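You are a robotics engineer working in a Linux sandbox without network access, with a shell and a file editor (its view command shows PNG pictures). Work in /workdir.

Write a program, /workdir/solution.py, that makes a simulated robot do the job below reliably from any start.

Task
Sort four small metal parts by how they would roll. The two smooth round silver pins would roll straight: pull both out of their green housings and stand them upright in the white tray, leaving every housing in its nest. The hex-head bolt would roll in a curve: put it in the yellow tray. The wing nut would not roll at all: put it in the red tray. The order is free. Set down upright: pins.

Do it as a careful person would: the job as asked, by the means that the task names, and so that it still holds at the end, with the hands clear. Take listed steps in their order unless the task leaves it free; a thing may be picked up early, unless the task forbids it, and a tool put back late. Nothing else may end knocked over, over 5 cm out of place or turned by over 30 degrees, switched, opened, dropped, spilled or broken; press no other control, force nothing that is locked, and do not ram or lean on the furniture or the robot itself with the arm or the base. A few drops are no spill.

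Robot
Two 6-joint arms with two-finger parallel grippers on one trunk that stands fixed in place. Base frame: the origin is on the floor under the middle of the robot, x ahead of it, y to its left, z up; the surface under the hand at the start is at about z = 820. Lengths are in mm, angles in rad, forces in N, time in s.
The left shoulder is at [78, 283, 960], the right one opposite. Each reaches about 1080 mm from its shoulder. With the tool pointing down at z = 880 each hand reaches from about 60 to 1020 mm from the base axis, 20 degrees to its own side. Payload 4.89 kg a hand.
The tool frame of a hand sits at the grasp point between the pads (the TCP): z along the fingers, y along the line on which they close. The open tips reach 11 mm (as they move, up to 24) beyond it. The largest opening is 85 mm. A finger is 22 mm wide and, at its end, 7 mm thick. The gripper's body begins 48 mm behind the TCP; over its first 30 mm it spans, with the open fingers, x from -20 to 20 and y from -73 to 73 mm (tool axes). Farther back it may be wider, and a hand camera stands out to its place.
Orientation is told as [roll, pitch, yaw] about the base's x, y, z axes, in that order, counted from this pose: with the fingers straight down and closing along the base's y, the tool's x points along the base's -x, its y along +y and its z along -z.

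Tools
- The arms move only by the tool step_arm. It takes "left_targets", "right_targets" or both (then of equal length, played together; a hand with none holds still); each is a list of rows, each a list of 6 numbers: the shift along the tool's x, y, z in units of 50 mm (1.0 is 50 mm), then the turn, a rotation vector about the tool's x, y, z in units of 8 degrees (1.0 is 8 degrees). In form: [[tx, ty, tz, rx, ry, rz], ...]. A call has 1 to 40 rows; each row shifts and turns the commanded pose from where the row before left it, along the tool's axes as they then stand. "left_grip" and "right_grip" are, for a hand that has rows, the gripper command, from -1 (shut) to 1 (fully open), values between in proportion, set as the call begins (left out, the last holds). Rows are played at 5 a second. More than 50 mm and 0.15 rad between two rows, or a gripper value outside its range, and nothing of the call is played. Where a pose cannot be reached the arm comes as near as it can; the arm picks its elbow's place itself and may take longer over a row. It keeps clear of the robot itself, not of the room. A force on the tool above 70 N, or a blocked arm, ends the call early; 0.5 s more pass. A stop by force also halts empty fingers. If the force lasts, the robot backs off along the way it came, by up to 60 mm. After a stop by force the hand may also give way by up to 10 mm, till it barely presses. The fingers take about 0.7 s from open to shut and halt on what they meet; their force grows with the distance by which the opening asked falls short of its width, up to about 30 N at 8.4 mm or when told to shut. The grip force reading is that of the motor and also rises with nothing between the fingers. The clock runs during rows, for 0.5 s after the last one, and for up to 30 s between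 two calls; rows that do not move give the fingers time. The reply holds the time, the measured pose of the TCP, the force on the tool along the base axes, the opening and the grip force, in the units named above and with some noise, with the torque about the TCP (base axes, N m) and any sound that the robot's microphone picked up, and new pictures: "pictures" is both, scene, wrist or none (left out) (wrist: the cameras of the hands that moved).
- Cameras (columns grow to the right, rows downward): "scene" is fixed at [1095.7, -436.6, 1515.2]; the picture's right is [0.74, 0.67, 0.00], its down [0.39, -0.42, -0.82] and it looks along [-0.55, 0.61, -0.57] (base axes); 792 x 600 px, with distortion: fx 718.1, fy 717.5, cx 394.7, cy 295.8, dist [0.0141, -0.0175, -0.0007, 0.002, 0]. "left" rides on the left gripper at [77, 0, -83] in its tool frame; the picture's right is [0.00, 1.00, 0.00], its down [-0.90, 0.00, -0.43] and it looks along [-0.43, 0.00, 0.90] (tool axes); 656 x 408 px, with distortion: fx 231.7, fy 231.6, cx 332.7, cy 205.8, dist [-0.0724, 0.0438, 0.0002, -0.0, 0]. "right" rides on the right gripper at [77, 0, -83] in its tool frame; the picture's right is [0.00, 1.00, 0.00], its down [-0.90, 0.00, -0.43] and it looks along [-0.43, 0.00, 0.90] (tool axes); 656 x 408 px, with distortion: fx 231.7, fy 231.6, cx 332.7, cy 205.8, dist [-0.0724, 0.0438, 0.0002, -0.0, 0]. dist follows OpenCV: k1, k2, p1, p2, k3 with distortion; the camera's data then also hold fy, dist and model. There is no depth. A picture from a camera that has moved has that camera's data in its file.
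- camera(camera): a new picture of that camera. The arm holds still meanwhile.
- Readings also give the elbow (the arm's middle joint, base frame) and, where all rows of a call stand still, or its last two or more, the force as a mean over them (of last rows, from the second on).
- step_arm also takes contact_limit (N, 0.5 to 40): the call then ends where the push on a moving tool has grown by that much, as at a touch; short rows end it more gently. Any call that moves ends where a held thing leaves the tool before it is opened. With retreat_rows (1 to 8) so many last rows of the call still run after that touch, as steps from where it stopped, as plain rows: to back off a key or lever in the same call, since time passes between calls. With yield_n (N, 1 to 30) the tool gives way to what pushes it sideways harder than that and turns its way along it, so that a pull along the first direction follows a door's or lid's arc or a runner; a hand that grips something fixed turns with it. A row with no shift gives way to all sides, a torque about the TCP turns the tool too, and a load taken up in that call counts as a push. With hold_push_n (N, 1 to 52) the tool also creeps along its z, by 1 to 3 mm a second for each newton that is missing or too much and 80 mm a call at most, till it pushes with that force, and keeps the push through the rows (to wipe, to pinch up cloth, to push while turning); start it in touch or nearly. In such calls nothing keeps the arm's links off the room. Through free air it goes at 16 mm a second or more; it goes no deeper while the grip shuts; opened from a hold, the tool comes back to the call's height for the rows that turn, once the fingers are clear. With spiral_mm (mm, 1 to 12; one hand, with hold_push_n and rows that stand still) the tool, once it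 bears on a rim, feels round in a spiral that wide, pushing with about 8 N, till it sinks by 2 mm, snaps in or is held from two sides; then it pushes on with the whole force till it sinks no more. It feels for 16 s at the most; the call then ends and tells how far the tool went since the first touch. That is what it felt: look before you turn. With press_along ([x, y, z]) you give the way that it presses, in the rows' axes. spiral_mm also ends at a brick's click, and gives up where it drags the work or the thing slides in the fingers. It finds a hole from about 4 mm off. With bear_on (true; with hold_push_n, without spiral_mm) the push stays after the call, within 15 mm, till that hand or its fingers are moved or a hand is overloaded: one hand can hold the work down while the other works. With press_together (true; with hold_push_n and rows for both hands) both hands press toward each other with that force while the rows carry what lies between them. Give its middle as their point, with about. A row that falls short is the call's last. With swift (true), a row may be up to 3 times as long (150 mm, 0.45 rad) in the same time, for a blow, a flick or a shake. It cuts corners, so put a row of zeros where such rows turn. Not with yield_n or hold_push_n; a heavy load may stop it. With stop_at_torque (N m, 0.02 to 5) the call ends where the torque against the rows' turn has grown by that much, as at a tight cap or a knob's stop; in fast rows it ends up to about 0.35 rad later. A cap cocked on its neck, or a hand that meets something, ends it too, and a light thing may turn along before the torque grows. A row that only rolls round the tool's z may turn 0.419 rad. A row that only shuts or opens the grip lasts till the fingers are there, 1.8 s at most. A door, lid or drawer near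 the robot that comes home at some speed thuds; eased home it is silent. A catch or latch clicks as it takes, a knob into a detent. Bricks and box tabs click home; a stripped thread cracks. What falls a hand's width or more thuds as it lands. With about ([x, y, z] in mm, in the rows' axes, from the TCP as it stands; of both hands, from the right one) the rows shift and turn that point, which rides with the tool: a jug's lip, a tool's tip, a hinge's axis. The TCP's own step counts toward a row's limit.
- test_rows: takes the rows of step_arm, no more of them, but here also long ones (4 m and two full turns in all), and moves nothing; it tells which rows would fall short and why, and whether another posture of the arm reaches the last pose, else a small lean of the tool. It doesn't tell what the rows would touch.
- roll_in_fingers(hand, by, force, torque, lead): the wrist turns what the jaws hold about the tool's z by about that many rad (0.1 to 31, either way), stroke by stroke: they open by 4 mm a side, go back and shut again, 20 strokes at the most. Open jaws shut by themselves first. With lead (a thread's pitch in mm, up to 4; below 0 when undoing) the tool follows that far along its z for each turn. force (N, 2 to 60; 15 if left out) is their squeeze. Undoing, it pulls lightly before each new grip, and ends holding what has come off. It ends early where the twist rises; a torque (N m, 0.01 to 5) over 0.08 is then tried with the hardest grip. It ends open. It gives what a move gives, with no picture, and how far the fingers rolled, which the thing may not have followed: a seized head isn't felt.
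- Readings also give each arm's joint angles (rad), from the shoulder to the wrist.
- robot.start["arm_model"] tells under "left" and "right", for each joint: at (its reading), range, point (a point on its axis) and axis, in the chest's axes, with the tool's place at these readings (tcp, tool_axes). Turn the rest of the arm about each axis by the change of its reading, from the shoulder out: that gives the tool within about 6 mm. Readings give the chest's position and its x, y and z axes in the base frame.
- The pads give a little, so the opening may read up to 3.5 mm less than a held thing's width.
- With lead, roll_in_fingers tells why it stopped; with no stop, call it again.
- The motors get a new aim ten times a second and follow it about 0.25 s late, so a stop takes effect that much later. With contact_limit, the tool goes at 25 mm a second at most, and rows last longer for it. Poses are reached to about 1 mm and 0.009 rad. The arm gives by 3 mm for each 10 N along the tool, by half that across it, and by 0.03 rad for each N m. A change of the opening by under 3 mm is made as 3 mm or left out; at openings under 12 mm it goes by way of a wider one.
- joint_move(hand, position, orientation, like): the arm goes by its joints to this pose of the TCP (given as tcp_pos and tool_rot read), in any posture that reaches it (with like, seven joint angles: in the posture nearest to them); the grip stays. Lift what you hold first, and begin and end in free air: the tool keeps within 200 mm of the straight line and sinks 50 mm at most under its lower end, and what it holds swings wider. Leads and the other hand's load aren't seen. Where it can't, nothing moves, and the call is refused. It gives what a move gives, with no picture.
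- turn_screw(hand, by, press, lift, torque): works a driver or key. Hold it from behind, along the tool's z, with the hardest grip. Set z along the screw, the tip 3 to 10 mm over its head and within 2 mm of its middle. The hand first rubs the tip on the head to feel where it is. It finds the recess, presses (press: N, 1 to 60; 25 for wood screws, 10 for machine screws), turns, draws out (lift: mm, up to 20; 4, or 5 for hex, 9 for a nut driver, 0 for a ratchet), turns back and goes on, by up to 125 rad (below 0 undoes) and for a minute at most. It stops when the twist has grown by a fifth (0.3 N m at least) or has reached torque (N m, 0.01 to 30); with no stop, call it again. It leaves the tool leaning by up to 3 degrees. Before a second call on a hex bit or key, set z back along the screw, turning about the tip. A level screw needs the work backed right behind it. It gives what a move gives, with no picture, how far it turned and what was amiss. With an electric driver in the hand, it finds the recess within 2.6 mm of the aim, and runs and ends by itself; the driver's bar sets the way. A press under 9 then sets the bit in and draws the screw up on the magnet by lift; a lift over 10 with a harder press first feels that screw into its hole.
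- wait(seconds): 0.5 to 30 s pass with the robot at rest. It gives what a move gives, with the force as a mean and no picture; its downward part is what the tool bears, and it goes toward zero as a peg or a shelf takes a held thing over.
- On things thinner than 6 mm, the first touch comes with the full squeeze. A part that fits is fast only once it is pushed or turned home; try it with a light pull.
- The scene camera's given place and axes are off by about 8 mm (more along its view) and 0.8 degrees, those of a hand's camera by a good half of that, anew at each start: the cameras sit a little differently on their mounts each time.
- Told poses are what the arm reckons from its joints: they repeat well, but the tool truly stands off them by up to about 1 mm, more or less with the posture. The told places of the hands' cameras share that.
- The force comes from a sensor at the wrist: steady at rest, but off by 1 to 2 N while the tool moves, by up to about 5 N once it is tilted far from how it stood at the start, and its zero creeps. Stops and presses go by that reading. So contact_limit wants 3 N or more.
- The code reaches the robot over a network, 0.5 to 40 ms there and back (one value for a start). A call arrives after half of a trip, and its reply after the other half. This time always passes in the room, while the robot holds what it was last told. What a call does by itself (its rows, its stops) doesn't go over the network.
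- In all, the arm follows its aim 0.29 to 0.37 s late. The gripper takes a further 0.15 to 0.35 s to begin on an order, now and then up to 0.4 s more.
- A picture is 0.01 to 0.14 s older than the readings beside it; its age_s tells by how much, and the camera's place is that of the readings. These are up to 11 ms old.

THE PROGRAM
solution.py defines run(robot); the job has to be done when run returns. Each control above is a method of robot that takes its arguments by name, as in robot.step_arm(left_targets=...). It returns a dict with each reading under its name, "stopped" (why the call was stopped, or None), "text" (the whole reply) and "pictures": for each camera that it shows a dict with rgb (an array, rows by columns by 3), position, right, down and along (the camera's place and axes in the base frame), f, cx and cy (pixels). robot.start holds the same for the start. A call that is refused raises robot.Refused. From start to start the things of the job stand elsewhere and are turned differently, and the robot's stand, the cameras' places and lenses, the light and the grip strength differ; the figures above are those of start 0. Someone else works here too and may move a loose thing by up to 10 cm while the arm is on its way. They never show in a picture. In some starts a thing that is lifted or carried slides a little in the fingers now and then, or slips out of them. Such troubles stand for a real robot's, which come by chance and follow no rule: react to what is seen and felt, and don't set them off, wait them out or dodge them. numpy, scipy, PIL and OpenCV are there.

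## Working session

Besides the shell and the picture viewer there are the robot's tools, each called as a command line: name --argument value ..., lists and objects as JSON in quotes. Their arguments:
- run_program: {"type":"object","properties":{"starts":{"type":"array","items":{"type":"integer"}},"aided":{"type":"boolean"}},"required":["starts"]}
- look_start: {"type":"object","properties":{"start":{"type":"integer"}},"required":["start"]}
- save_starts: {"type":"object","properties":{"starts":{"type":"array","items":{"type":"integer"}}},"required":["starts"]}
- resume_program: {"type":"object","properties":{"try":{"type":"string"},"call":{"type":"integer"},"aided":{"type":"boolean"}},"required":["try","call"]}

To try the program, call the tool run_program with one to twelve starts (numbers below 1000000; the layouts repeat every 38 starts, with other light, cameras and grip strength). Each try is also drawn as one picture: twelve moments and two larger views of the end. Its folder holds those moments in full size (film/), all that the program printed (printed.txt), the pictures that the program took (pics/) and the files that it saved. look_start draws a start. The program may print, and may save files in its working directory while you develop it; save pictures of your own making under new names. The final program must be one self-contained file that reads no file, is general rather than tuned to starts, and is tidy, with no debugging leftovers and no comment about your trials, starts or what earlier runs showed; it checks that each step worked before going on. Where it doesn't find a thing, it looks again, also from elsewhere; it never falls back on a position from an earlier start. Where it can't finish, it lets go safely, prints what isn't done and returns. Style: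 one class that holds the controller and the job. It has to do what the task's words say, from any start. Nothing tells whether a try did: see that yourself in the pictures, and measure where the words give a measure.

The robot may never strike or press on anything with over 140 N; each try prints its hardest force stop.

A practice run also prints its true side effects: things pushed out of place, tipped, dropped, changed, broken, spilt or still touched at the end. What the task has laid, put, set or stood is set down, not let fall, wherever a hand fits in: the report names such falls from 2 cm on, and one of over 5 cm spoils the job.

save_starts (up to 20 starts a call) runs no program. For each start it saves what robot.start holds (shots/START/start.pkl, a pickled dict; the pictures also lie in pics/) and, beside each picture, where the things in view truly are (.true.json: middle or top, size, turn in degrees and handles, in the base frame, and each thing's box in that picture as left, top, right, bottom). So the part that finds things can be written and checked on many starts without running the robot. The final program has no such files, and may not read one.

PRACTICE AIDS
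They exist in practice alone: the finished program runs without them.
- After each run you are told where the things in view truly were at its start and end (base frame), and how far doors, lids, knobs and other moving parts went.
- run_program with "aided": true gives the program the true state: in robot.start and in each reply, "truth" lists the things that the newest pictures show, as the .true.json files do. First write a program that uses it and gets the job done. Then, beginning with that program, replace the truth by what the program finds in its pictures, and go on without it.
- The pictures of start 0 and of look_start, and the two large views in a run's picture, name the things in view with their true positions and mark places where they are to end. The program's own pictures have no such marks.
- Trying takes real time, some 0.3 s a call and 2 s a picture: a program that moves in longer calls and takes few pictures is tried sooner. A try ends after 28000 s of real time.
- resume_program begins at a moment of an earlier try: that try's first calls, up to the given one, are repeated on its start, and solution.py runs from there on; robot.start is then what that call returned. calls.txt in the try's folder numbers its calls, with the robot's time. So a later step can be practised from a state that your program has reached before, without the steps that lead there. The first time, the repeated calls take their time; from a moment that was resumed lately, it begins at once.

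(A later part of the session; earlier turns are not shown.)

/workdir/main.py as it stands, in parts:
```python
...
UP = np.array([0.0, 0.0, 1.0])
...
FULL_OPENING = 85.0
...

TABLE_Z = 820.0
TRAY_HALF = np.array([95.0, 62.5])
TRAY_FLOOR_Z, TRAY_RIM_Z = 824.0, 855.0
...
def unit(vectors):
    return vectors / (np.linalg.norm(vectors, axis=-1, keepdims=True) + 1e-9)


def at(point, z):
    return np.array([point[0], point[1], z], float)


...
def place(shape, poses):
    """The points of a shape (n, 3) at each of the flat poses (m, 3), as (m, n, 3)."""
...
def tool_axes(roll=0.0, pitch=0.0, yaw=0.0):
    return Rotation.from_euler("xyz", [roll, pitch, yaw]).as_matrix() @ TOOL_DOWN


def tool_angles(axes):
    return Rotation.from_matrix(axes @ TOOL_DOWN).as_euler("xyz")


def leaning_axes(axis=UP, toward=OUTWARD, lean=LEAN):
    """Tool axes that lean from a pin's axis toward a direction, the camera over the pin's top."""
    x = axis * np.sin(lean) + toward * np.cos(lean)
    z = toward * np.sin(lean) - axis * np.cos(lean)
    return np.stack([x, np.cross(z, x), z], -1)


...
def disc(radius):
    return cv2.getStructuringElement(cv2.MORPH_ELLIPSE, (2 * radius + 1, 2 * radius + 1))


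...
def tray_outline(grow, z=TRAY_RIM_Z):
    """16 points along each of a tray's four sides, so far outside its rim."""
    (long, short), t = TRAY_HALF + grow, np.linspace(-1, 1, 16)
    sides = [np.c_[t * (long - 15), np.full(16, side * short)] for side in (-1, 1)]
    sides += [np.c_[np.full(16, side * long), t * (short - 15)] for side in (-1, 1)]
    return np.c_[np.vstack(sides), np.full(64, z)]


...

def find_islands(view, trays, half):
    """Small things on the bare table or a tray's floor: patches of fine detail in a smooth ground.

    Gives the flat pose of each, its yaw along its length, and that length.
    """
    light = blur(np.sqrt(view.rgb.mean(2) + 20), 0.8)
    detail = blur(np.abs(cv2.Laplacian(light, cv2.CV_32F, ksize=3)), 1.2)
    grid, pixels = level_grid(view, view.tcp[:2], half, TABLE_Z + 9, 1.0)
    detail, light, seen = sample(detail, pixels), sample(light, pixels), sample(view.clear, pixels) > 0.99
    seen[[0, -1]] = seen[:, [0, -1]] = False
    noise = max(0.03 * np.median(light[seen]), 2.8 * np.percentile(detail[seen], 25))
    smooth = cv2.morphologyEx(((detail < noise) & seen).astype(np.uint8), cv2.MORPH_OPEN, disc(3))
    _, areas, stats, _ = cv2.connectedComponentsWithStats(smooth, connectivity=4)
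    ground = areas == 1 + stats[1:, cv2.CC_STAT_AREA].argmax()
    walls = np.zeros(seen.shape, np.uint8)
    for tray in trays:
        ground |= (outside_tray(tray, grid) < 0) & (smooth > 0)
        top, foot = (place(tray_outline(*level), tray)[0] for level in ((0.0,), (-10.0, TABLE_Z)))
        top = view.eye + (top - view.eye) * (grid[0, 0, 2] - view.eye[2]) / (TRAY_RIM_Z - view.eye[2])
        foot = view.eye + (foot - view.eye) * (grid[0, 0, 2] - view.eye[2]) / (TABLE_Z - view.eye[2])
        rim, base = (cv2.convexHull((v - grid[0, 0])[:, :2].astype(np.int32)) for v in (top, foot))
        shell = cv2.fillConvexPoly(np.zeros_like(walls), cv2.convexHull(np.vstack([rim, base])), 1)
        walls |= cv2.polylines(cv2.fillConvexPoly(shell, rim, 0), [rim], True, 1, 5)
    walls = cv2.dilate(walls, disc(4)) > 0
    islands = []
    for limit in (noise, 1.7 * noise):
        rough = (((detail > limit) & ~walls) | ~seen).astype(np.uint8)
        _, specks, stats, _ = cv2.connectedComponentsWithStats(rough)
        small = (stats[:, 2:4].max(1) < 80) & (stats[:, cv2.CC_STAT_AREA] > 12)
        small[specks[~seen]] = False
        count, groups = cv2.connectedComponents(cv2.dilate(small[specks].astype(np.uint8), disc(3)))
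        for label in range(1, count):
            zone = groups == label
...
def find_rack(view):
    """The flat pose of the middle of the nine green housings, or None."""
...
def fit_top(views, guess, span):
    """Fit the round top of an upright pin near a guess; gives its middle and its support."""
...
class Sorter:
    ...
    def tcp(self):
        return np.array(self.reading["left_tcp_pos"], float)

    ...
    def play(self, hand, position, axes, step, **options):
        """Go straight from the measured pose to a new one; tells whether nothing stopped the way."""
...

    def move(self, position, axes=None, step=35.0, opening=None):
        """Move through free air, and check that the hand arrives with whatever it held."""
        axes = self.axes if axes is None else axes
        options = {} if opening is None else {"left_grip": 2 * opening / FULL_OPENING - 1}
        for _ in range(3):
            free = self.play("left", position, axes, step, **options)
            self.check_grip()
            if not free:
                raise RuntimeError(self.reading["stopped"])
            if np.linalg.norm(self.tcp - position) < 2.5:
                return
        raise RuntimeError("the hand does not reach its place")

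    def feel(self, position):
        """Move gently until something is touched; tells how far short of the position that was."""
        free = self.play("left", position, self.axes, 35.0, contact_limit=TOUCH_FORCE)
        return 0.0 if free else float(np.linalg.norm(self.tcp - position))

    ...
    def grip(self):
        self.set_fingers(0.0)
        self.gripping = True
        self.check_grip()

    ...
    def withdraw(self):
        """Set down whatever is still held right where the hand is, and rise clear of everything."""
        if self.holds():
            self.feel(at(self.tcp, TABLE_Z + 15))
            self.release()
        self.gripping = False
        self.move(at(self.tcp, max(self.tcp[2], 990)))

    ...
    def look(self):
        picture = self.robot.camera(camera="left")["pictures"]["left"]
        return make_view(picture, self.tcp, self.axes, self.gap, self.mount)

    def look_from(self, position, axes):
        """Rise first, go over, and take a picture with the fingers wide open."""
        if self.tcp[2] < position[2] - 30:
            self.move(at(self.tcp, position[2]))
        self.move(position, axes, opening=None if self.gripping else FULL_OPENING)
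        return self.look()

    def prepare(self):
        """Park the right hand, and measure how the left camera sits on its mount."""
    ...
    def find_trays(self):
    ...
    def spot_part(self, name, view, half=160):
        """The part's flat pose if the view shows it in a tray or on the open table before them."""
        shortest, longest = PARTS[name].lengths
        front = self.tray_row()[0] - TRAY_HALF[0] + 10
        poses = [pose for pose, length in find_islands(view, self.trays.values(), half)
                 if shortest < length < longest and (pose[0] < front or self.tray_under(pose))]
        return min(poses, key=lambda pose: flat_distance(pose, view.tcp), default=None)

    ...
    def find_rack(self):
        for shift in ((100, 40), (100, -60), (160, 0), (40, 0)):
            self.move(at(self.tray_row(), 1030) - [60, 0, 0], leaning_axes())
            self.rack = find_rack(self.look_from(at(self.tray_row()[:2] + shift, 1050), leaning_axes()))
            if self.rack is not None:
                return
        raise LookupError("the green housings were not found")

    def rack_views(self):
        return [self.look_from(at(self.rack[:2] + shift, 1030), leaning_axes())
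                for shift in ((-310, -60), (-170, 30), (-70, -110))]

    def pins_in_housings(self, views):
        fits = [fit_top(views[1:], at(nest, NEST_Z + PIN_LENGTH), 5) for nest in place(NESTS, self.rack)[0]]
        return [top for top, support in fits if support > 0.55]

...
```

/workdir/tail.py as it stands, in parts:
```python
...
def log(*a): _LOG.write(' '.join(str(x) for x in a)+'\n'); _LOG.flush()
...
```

View /workdir/v/m1.png

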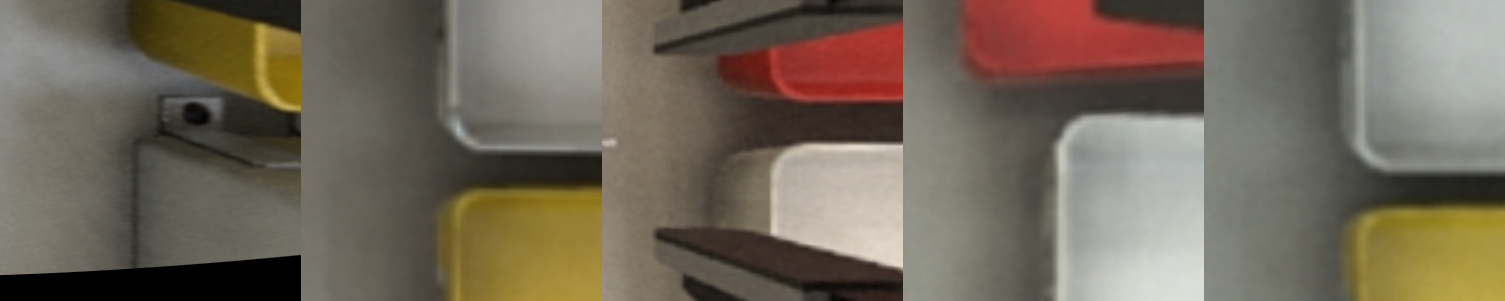

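```bash
cd /workdir && sed -i 's/front = self.tray_row()\[0\] - TRAY_HALF\[0\] + 10/front = self.tray_row()[0] - TRAY_HALF[0]/' main.py && cat main.py tail.py > solution.py
```

```text
(no output)
```

run_program --starts '[1,15,18,30]' --aided true

```text
start 1: the program ran to its end; ended at 149 s after 115 calls; force stops 0; side effects: none; picture: runs/006_start1/film.png
truly, at the start (base frame, mm): short aluminium pin middle [871.0, 29.0, 911.0], turned -90.0 degrees; pass tray top [590.0, -95.0, 822.0], turned -90.0 degrees; short aluminium pin middle [972.0, 29.0, 911.0], turned -90.0 degrees; bolt middle [314.0, 159.0, 829.0], turned -103.0 degrees; hold tray middle [590.0, 45.0, 837.0], turned -90.0 degrees; wing nut middle [338.0, -193.0, 830.0], turned -11.0 degrees; reject tray middle [590.0, -235.0, 837.0], turned -90.0 degrees; inspect button middle [555.0, 162.0, 880.0], slid to -0.0 (shut 0.0, open 4.0); recipe dial middle [555.0, 217.0, 880.0], turned to -45.0 degrees (shut -45.0, open 45.0); beacon switch middle [555.0, 272.0, 880.0], turned to 90.0 degrees (shut 0.0, open 90.0); camera switch middle [555.0, 325.0, 880.0], turned to 90.0 degrees (shut 0.0, open 90.0); pin block middle [585.0, -375.0, 832.0], turned 0.0 degrees; laptop power plug middle [540.0, -497.0, 865.0], turned 90.0 degrees; bearing housing middle [772.0, 29.0, 897.0], turned -91.0 degrees; pass tray middle [590.0, -95.0, 837.0], turned -90.0 degrees; bearing housing middle [772.0, -236.0, 898.0], turned -91.0 degrees
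truly, at the end (base frame, mm): short aluminium pin middle [618.0, -97.0, 848.0], turned -90.0 degrees; pass tray top [590.0, -95.0, 822.0], turned -90.0 degrees; short aluminium pin middle [558.0, -97.0, 848.0], turned -90.0 degrees; bolt middle [586.0, 44.0, 833.0], turned 178.0 degrees; hold tray middle [590.0, 45.0, 837.0], turned -90.0 degrees; wing nut middle [586.0, -236.0, 834.0], turned 0.0 degrees; reject tray middle [590.0, -235.0, 837.0], turned -90.0 degrees; pass tray middle [590.0, -95.0, 837.0], turned -90.0 degrees; bearing housing middle [772.0, -131.0, 897.0], turned -90.0 degrees; bearing housing middle [772.0, -51.0, 897.0], turned -90.0 degrees; bearing housing middle [772.0, 29.0, 897.0], turned -91.0 degrees; bearing housing middle [772.0, -236.0, 898.0], turned -91.0 degrees; inspect button middle [555.0, 162.0, 880.0], slid to -0.0 (shut 0.0, open 4.0); pin block middle [585.0, -375.0, 832.0], turned 0.0 degrees; bearing housing middle [772.0, -318.0, 898.0], turned -90.0 degrees; recipe dial middle [555.0, 217.0, 880.0], turned to -45.0 degrees (shut -45.0, open 45.0)
truly, parts that move: inspect button slides from 0 (shut) to 4 (open) mm: -0 at the start, -0 to -0 on the way, -0 at the end; recipe dial turns from -45 (shut) to 45 (open) degrees: -45 at the start, -45 to -45 on the way, -45 at the end; beacon switch turns from 0 (shut) to 90 (open) degrees: 90 at the start, 90 to 90 on the way, 90 at the end; camera switch turns from 0 (shut) to 90 (open) degrees: 90 at the start, 90 to 90 on the way, 90 at the end
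sort_part bolt: the hand does not reach its place
sort_part bolt: the fingers are empty

start 15: the program ran to its end; ended at 128 s after 93 calls; force stops 0; side effects: none; picture: runs/006_start15/film.png
truly, at the start (base frame, mm): short aluminium pin middle [871.0, 79.0, 911.0], turned -90.0 degrees; pass tray top [590.0, -45.0, 822.0], turned -90.0 degrees; short aluminium pin middle [972.0, 79.0, 911.0], turned -90.0 degrees; bolt middle [328.0, 44.0, 829.0], turned 32.0 degrees; hold tray middle [590.0, 95.0, 837.0], turned -90.0 degrees; wing nut middle [450.0, -138.0, 830.0], turned -179.0 degrees; reject tray middle [590.0, -185.0, 837.0], turned -90.0 degrees; inspect button middle [555.0, 212.0, 880.0], slid to -0.0 (shut 0.0, open 4.0); recipe dial middle [555.0, 267.0, 880.0], turned to -45.0 degrees (shut -45.0, open 45.0); beacon switch middle [555.0, 322.0, 880.0], turned to 90.0 degrees (shut 0.0, open 90.0); camera switch middle [555.0, 375.0, 880.0], turned to 90.0 degrees (shut 0.0, open 90.0); bearing housing middle [772.0, 79.0, 897.0], turned -91.0 degrees; pin block middle [585.0, -325.0, 832.0], turned 0.0 degrees; bearing housing middle [772.0, -186.0, 898.0], turned -91.0 degrees; pass tray middle [590.0, -45.0, 837.0], turned -90.0 degrees; bearing housing middle [772.0, -268.0, 898.0], turned -90.0 degrees
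truly, at the end (base frame, mm): short aluminium pin middle [619.0, -48.0, 848.0], turned -90.0 degrees; pass tray top [590.0, -45.0, 822.0], turned -90.0 degrees; short aluminium pin middle [560.0, -48.0, 848.0], turned -90.0 degrees; bolt middle [588.0, 91.0, 833.0], turned -2.0 degrees; hold tray middle [590.0, 95.0, 837.0], turned -90.0 degrees; wing nut middle [587.0, -187.0, 834.0], turned 179.0 degrees; reject tray middle [590.0, -185.0, 837.0], turned -90.0 degrees; pass tray middle [590.0, -45.0, 837.0], turned -90.0 degrees; bearing housing middle [772.0, -81.0, 897.0], turned -90.0 degrees; bearing housing middle [772.0, -2.0, 897.0], turned -90.0 degrees; bearing housing middle [772.0, 79.0, 897.0], turned -91.0 degrees; bearing housing middle [772.0, -186.0, 898.0], turned -91.0 degrees; inspect button middle [555.0, 212.0, 880.0], slid to -0.0 (shut 0.0, open 4.0); pin block middle [585.0, -325.0, 832.0], turned 0.0 degrees; bearing housing middle [772.0, -268.0, 898.0], turned -90.0 degrees; bearing housing middle [871.0, -82.0, 897.0], turned -90.0 degrees
truly, parts that move: inspect button slides from 0 (shut) to 4 (open) mm: -0 at the start, -0 to -0 on the way, -0 at the end; recipe dial turns from -45 (shut) to 45 (open) degrees: -45 at the start, -45 to -45 on the way, -45 at the end; beacon switch turns from 0 (shut) to 90 (open) degrees: 90 at the start, 90 to 90 on the way, 90 at the end; camera switch turns from 0 (shut) to 90 (open) degrees: 90 at the start, 90 to 90 on the way, 90 at the end

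start 18: the program ran to its end; ended at 124 s after 91 calls; force stops 0; side effects: none; picture: runs/006_start18/film.png
truly, at the start (base frame, mm): short aluminium pin middle [921.0, 179.0, 911.0], turned -90.0 degrees; pass tray top [640.0, 55.0, 822.0], turned -90.0 degrees; short aluminium pin middle [1022.0, 179.0, 911.0], turned -90.0 degrees; bolt middle [495.0, 174.0, 829.0], turned 110.0 degrees; hold tray middle [640.0, 195.0, 837.0], turned -90.0 degrees; wing nut middle [444.0, -69.0, 830.0], turned 4.0 degrees; reject tray middle [640.0, -85.0, 837.0], turned -90.0 degrees; recipe dial middle [605.0, 367.0, 880.0], turned to -45.0 degrees (shut -45.0, open 45.0); beacon switch middle [605.0, 422.0, 880.0], turned to 90.0 degrees (shut 0.0, open 90.0); inspect button middle [605.0, 312.0, 880.0], slid to -0.0 (shut 0.0, open 4.0); camera switch middle [605.0, 475.0, 880.0], turned to 90.0 degrees (shut 0.0, open 90.0); laptop power plug middle [590.0, -347.0, 865.0], turned 90.0 degrees; pin block middle [635.0, -225.0, 832.0], turned 0.0 degrees; camera data plug middle [590.0, -433.0, 877.0], turned 90.0 degrees; bearing housing middle [822.0, -168.0, 898.0], turned -90.0 degrees; bearing housing middle [822.0, -248.0, 898.0], turned -90.0 degrees
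truly, at the end (base frame, mm): short aluminium pin middle [667.0, 53.0, 848.0], turned -91.0 degrees; pass tray top [640.0, 55.0, 822.0], turned -90.0 degrees; short aluminium pin middle [608.0, 53.0, 848.0], turned -92.0 degrees; bolt middle [635.0, 194.0, 833.0], turned 179.0 degrees; hold tray middle [640.0, 195.0, 837.0], turned -90.0 degrees; wing nut middle [636.0, -85.0, 834.0], turned 1.0 degrees; reject tray middle [640.0, -85.0, 837.0], turned -90.0 degrees; pass tray middle [640.0, 55.0, 837.0], turned -90.0 degrees; bearing housing middle [822.0, 19.0, 897.0], turned -90.0 degrees; bearing housing middle [822.0, 99.0, 897.0], turned -90.0 degrees; bearing housing middle [822.0, 179.0, 897.0], turned -91.0 degrees; bearing housing middle [822.0, -86.0, 898.0], turned -91.0 degrees; inspect button middle [605.0, 312.0, 880.0], slid to -0.0 (shut 0.0, open 4.0); pin block middle [635.0, -225.0, 832.0], turned 0.0 degrees; bearing housing middle [822.0, -168.0, 898.0], turned -90.0 degrees; recipe dial middle [605.0, 367.0, 880.0], turned to -45.0 degrees (shut -45.0, open 45.0)
truly, parts that move: recipe dial turns from -45 (shut) to 45 (open) degrees: -45 at the start, -45 to -45 on the way, -45 at the end; beacon switch turns from 0 (shut) to 90 (open) degrees: 90 at the start, 90 to 90 on the way, 90 at the end; inspect button slides from 0 (shut) to 4 (open) mm: -0 at the start, -0 to -0 on the way, -0 at the end; camera switch turns from 0 (shut) to 90 (open) degrees: 90 at the start, 90 to 90 on the way, 90 at the end

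start 30: the program ran to its end; ended at 132 s after 96 calls; force stops 0; side effects: none; picture: runs/006_start30/film.png
truly, at the start (base frame, mm): short aluminium pin middle [871.0, 129.0, 911.0], turned -90.0 degrees; pass tray top [590.0, 5.0, 822.0], turned -90.0 degrees; short aluminium pin middle [972.0, 129.0, 911.0], turned -90.0 degrees; bolt middle [289.0, -107.0, 829.0], turned -6.0 degrees; hold tray middle [438.0, 210.0, 837.0], turned 13.0 degrees; wing nut middle [381.0, -30.0, 830.0], turned -15.0 degrees; reject tray middle [590.0, -135.0, 837.0], turned -90.0 degrees; recipe dial middle [555.0, 317.0, 880.0], turned to -45.0 degrees (shut -45.0, open 45.0); inspect button middle [555.0, 262.0, 880.0], slid to -0.0 (shut 0.0, open 4.0); beacon switch middle [555.0, 372.0, 880.0], turned to 90.0 degrees (shut 0.0, open 90.0); camera switch middle [555.0, 425.0, 880.0], turned to 90.0 degrees (shut 0.0, open 90.0); bearing housing middle [772.0, 129.0, 897.0], turned -91.0 degrees; bearing housing middle [772.0, 49.0, 897.0], turned -90.0 degrees; pin block middle [585.0, -275.0, 832.0], turned 0.0 degrees; bearing housing middle [906.0, 374.0, 891.0], turned -85.0 degrees; bearing housing middle [871.0, 129.0, 897.0], turned -90.0 degrees
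truly, at the end (base frame, mm): short aluminium pin middle [621.0, 3.0, 848.0], turned -90.0 degrees; pass tray top [590.0, 5.0, 822.0], turned -90.0 degrees; short aluminium pin middle [561.0, 4.0, 848.0], turned -90.0 degrees; bolt middle [441.0, 207.0, 833.0], turned -77.0 degrees; hold tray middle [438.0, 210.0, 837.0], turned 13.0 degrees; wing nut middle [589.0, -134.0, 834.0], turned 0.0 degrees; reject tray middle [590.0, -135.0, 837.0], turned -90.0 degrees; pass tray middle [590.0, 5.0, 837.0], turned -90.0 degrees; bearing housing middle [772.0, -31.0, 897.0], turned -90.0 degrees; bearing housing middle [772.0, 49.0, 897.0], turned -90.0 degrees; bearing housing middle [772.0, 129.0, 897.0], turned -91.0 degrees; bearing housing middle [772.0, -136.0, 898.0], turned -91.0 degrees; inspect button middle [555.0, 262.0, 880.0], slid to -0.0 (shut 0.0, open 4.0); pin block middle [585.0, -275.0, 832.0], turned 0.0 degrees; bearing housing middle [772.0, -218.0, 898.0], turned -90.0 degrees; bearing housing middle [871.0, -31.0, 897.0], turned -90.0 degrees
truly, parts that move: recipe dial turns from -45 (shut) to 45 (open) degrees: -45 at the start, -45 to -45 on the way, -45 at the end; inspect button slides from 0 (shut) to 4 (open) mm: -0 at the start, -0 to -0 on the way, -0 at the end; beacon switch turns from 0 (shut) to 90 (open) degrees: 90 at the start, 90 to 90 on the way, 90 at the end; camera switch turns from 0 (shut) to 90 (open) degrees: 90 at the start, 90 to 90 on the way, 90 at the end
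```

```bash
cd /workdir && grep -n -B3 -A3 -E "left the tool|blocked|short|nearest" runs/006_start1/log.txt | cut -c1-230 | head -30; echo; sed -n '/LOOK 7 /,/LOOK 13 /p' runs/006_start1/log.txt | cut -c1-190 | sed 's/array//g' | head -42; grep -h -E "fit_tray|fit_mount" runs/006_*/log.txt | awk '{printf "%s ",$NF}'; cat runs/006_start1/calls.txt | sed -n 40,46p | cut -c1-250
```

```text
59-t62 move [316.1 163.2 885. ] [ 0.  0. 79.] err [ 0.1  0.4 -0.2] F [-0.8, -0.5, 0.5] gap 40.3 0.1 
60-t64 feel [316.1 163.2 846. ] [-0.  0. 79.] err [ 0.1 -0.2  0.6] F [-1.0, -0.2, -0.1] gap 40.0 0.0 
61-t67 move [316.1 163.2 888. ] [-0.  0. 79.] err [-0.4 -0.2  0.1] F [0.0, -0.3, -1.3] gap 9.7 21.6 
62:t69 move [589.   43.3 888. ] [ 0.  0. -0.] err [-123.9   55.1   -0.1] F [0.1, 0.1, -0.2] gap 0.0 16.4 stopped in row 7 (left hand): the held thing left the tool; the commanded pose is now the 
63-t70 move [465.1  98.4 990. ] [ 0.  0. 36.] err [-0.4  0.3 -0.1] F [-0.5, -0.2, -0.7] gap 0.0 16.5 
64-t71 move [ 464.7   98.7 1080. ] [ 0.  0. 36.] err [-0.1 -0.1  0. ] F [0.2, 0.9, -0.8] gap 0.0 16.8 
65-t73 move [ 470.   50. 1080.] [ 0. 15.  0.] err [ 0.1 -0.4 -0.3] F [-0.4, 1.3, -0.6] gap 85.3 0.0 

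LOOK 7 hover_over/look [(' pin', [871.0, 29.0, 911.0], -90.0, 0), (' pin', [972.0, 29.0, 911.0], -90.0, 0), ('bolt', [314.0, 159.0, 829.0], -103.0, 0), (' nut', [338.0, -193.0, 830.0], -11.0
    find_islands [(([ 339.8, -193.3]), -10, 44)]
t32 move [ 339.8 -193.3  885. ] [  0.   0. -10.] err [ 0.1 -0.5  0. ] F [0.3, -0.5, 0.4] gap 39.6 0.0 
t34 feel [ 339.8 -193.3  846. ] [ -0.   0. -10.] err [ 0.  -0.2  0.2] F [0.2, 0.2, 0.4] gap 39.6 0.0 
t37 move [ 339.8 -193.3  888. ] [ -0.   0. -10.] err [-0.1 -0.   0.2] F [0.0, 0.3, -0.6] gap 12.2 21.7 
t40 move [ 588.5 -236.7  888. ] [ 0.  0. -0.] err [-0.1  0.2  1. ] F [-0.7, -0.2, 0.0] gap 12.2 21.5 
LOOK 8 check_tray/look [(' pin', [871.0, 29.0, 911.0], -90.0, 0), (' pin', [972.0, 29.0, 911.0], -90.0, 0), ('bolt', [314.0, 159.0, 829.0], -103.0, 0), (' nut', [587.0, -237.0, 873.0], 0.0, 
    fit_tray ('red', ([ 590.5, -235.2,   -0. ]), 0.84)
t40 move [ 588.5 -236.7  889. ] [ 0.  0. -0.] err [0.1 0.1 0.1] F [0.0, 0.4, 0.0] gap 12.2 21.6 
t41 move [ 588.6 -236.6  885. ] [ 0.  0. -0.] err [-0.2  0.2 -0.3] F [-0.1, -0.4, -0.5] gap 12.2 21.9 
t44 feel [ 588.4 -236.4  838. ] [ 0.  0. -0.] err [ 0.   0.2 11.8] F [-0.4, 0.6, 0.4] gap 12.2 21.9 stopped in row 2 (left hand): the force on the tool changed by as much as was asked; the c
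t46 move [ 588.4 -236.2  970. ] [ 0.  0. -0.] err [ 0.5 -0.8 -0.6] F [0.3, -0.8, -0.5] gap 32.0 0.0 
t48 move [ 618.5 -236.7  970. ] [0. 0. 0.] err [-0.2  0.2  0.3] F [-0.4, -0.4, 0.0] gap 85.3 0.2 
LOOK 9 look_from/look [(' pin', [871.0, 29.0, 911.0], -90.0, 0), (' pin', [972.0, 29.0, 911.0], -90.0, 0), ('bolt', [314.0, 159.0, 829.0], -103.0, 0), (' nut', [586.0, -236.0, 834.0], 0.0, 0
    find_islands [(([ 588.4, -236.8]), -1, 43)]
t49 move [ 618.3 -236.5 1080. ] [-0.  0. -0.] err [ -0.8   0.3 -36.5] F [-0.6, 0.2, -0.6] gap 85.3 0.0 
t50 move [ 618.3 -236.5 1080. ] [-0.  0. -0.] err [ -2.1   2.9 -28.5] F [-0.1, 0.2, -0.4] gap 85.3 0.0 
t50 move [ 618.3 -236.5 1080. ] [-0.  0. -0.] err [ -2.4   2.9 -25.1] F [0.6, 0.4, -1.1] gap 85.3 0.0 
t51 move [ 615.9 -233.6 1054.9] [-1. -0. -0.] err [0.1 0.  0. ] F [0.2, 0.2, -1.1] gap 85.3 0.1 
t54 move [ 470.   50. 1080.] [ 0. 15.  0.] err [-1.  -0.6 -0.3] F [-0.3, 0.7, -0.8] gap 85.3 0.1 
LOOK 10 look_from/look [(' pin', [871.0, 29.0, 911.0], -90.0, 0), (' pin', [972.0, 29.0, 911.0], -90.0, 0), ('bolt', [314.0, 159.0, 829.0], -103.0, 0), (' nut', [586.0, -236.0, 834.0], 0.0, 
    find_islands [(([ 588.4, -242.9]), -14, 51), (([ 499.2, -179.4]), 89, 31), (([315.6, 161.4]), 80, 70)]
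t56 move [315.6 161.4 940. ] [0. 0. 0.] err [-0.8  0.2  1.4] F [0.4, 0.0, -0.3] gap 85.3 0.0 
LOOK 11 look_from/look [(' pin', [871.0, 29.0, 911.0], -90.0, 0), (' pin', [972.0, 29.0, 911.0], -90.0, 0), ('bolt', [314.0, 159.0, 829.0], -103.0, 0), (' nut', [586.0, -236.0, 834.0], 0.0, 
    find_islands [(([314.9, 159.8]), 75, 65)]
t59 move [314.9 159.8 930. ] [ 0.  0. 75.] err [-0.1  0.4  0. ] F [0.8, 0.0, -0.1] gap 40.3 0.1 
t62 feel [314.9 159.8 890. ] [ 0.  0. 75.] err [ 0.3 -0.6  0. ] F [-0.6, 0.1, 0.0] gap 40.0 0.0 
LOOK 12 hover_over/look [(' pin', [871.0, 29.0, 911.0], -90.0, 0), (' pin', [972.0, 29.0, 911.0], -90.0, 0), ('bolt', [314.0, 159.0, 829.0], -103.0, 0), (' nut', [586.0, -236.0, 834.0], 0.0,
    find_islands [(([316.1, 163.2]), 79, 69)]
t62 move [316.1 163.2 885. ] [ 0.  0. 79.] err [ 0.1  0.4 -0.2] F [-0.8, -0.5, 0.5] gap 40.3 0.1 
t64 feel [316.1 163.2 846. ] [-0.  0. 79.] err [ 0.1 -0.2  0.6] F [-1.0, -0.2, -0.1] gap 40.0 0.0 
t67 move [316.1 163.2 888. ] [-0.  0. 79.] err [-0.4 -0.2  0.1] F [0.0, -0.3, -1.3] gap 9.7 21.6 
t69 move [589.   43.3 888. ] [ 0.  0. -0.] err [-123.9   55.1   -0.1] F [0.1, 0.1, -0.2] gap 0.0 16.4 stopped in row 7 (left hand): the held thing left the tool; the commanded pose is now th
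t70 move [465.1  98.4 990. ] [ 0.  0. 36.] err [-0.4  0.3 -0.1] F [-0.5, -0.2, -0.7] gap 0.0 16.5 
t71 move [ 464.7   98.7 1080. ] [ 0.  0. 36.] err [-0.1 -0.1  0. ] F [0.2, 0.9, -0.8] gap 0.0 16.8 
t73 move [ 470.   50. 1080.] [ 0. 15.  0.] err [ 0.1 -0.4 -0.3] F [-0.4, 1.3, -0.6] gap 85.3 0.0 
LOOK 13 look_from/look [(' pin', [871.0, 29.0, 911.0], -90.0, 0), (' pin', [972.0, 29.0, 911.0], -90.0, 0), ('bolt', [421.0, 62.0, 829.0], 133.0, 0), (' nut', [586.0, -236.0, 834.0], 0.0, 0)
0.73) 0.84) 0.84) 0.81) 0.84) 0.62) 0.91) 0.9) 0.8) 0.91) 0.57) 0.84) 0.84) 0.81) 0.9) 0.6) 0.84) 0.84) 0.81) 0.88) 40 53.9 s camera
41 56.4 s step_arm
42 56.4 s camera
43 59.3 s step_arm
44 61.5 s step_arm
45 61.5 s camera
46 62.4 s step_arm
```

```bash
cd /workdir && python - <<'E'
s=open('main.py').read()
s=s.replace('''        if self.tcp[2] < position[2] - 30:
            self.move(at(self.tcp, position[2]))
        self.move(position, axes, opening=None if self.gripping else FULL_OPENING)
''','''        if self.tcp[2] < min(position[2], CLEAR_Z) - 10:
            self.move(at(self.tcp, min(position[2], CLEAR_Z)), within=20.0)
        self.move(position, axes, opening=None if self.gripping else FULL_OPENING, within=150.0)
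''')
s=s.replace("def move(self, position, axes=None, step=35.0, opening=None):","def move(self, position, axes=None, step=35.0, opening=None, within=2.5):")
s=s.replace("position) < 2.5:","position) < within:")
s=s.replace("self.move(at(self.tcp, max(self.tcp[2], 990)))","self.move(at(self.tcp, max(self.tcp[2], CLEAR_Z)), within=30.0)")
s=s.replace("TABLE_Z = 820.0\n","TABLE_Z, CLEAR_Z = 820.0, 980.0\n")
s=s.replace("((-310, -60), (-170, 30), (-70, -110))]","((-450, -40), (-310, -60), (-170, 30), (-70, -110))]").replace("fit_top(views[1:]","fit_top(views[-2:]")
old=s[s.index("        top, foot = (place(tray_outline(*level)"):s.index("    walls = cv2.dilate(walls")]
new='''        walls |= tray_walls(view, tray, grid)
'''
s=s.replace(old,new).replace("    walls = cv2.dilate(walls, disc(4)) > 0\n","").replace("walls = np.zeros(seen.shape, np.uint8)","walls = np.zeros_like(seen)")
s=s.replace('''def find_islands(''','''def tray_walls(view, tray, grid):
    """Where a tray's rim and outer walls cover a level grid of 1 mm cells."""
    def outline(grow, z):
        corners = np.array([[x, y, 0.0] for x in (-1, 1) for y in (-1, 1)]) * [*(TRAY_HALF + grow), 0]
        rays = place(corners + z * UP, tray)[0] - view.eye
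        points = view.eye + rays * (grid[0, 0, 2] - view.eye[2]) / rays[:, 2:] - grid[0, 0]
        return cv2.convexHull(points[:, :2].astype(np.int32))

    rim, foot = outline(0.0, TRAY_RIM_Z), outline(-9.0, TABLE_Z)
    walls = np.zeros(grid.shape[:2], np.uint8)
    cv2.fillConvexPoly(walls, cv2.convexHull(np.vstack([rim, foot])), 1)
    cv2.fillConvexPoly(walls, rim, 0)
    cv2.polylines(walls, [rim], True, 1, 5)
    return cv2.dilate(walls, disc(4)) > 0


def find_islands(''')
open('main.py','w').write(s)
E
cat > job_drop.py <<'E'
def JOB(d):
    rng=np.random.default_rng(int(d.tcp[0]*10))
    d.prepare(); d.find_trays(); d.find_rack()
    tops=d.pins_in_housings(d.rack_views())
    offset=-10*UP-15.6*leaning_axes()[:,2]
    for k,top in enumerate(tops):
      try:
        d.move(top+offset+50*UP,leaning_axes(),opening=50.0)
        top,_=fit_top([d.look()],top,8)
        d.move(top+offset+25*UP); d.feel(top+offset); d.grip(); d.move(d.tcp+32*UP,step=10.)
        a=d.tcp; b=at(d.trays['white'],a[2])+[30-60*k-9,-4,0]; f=rng.uniform(0.0,0.75)
        d.move(a+(b-a)*f,step=25.); d.gripping=False
        d.play('left',d.tcp+unit(b-a)*70,tool_axes(rng.normal(0,.05),*tool_angles(d.axes)[1:]),25.,left_grip=-0.25)
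        d.withdraw(); d.rack_views()
        P=[t for t in d.truth if 'alum' in t['name']]
        log('DROP',k,round(f,2),'rack',d.rack[:2],[(t['centre'],t['yaw'],t['tilt']) for t in P])
      except RuntimeError as e:
        log('DROP real',e); d.withdraw(); d.rack_views()
E
cat main.py tail.py job_drop.py > solution.py
```

```text
(no output)
```

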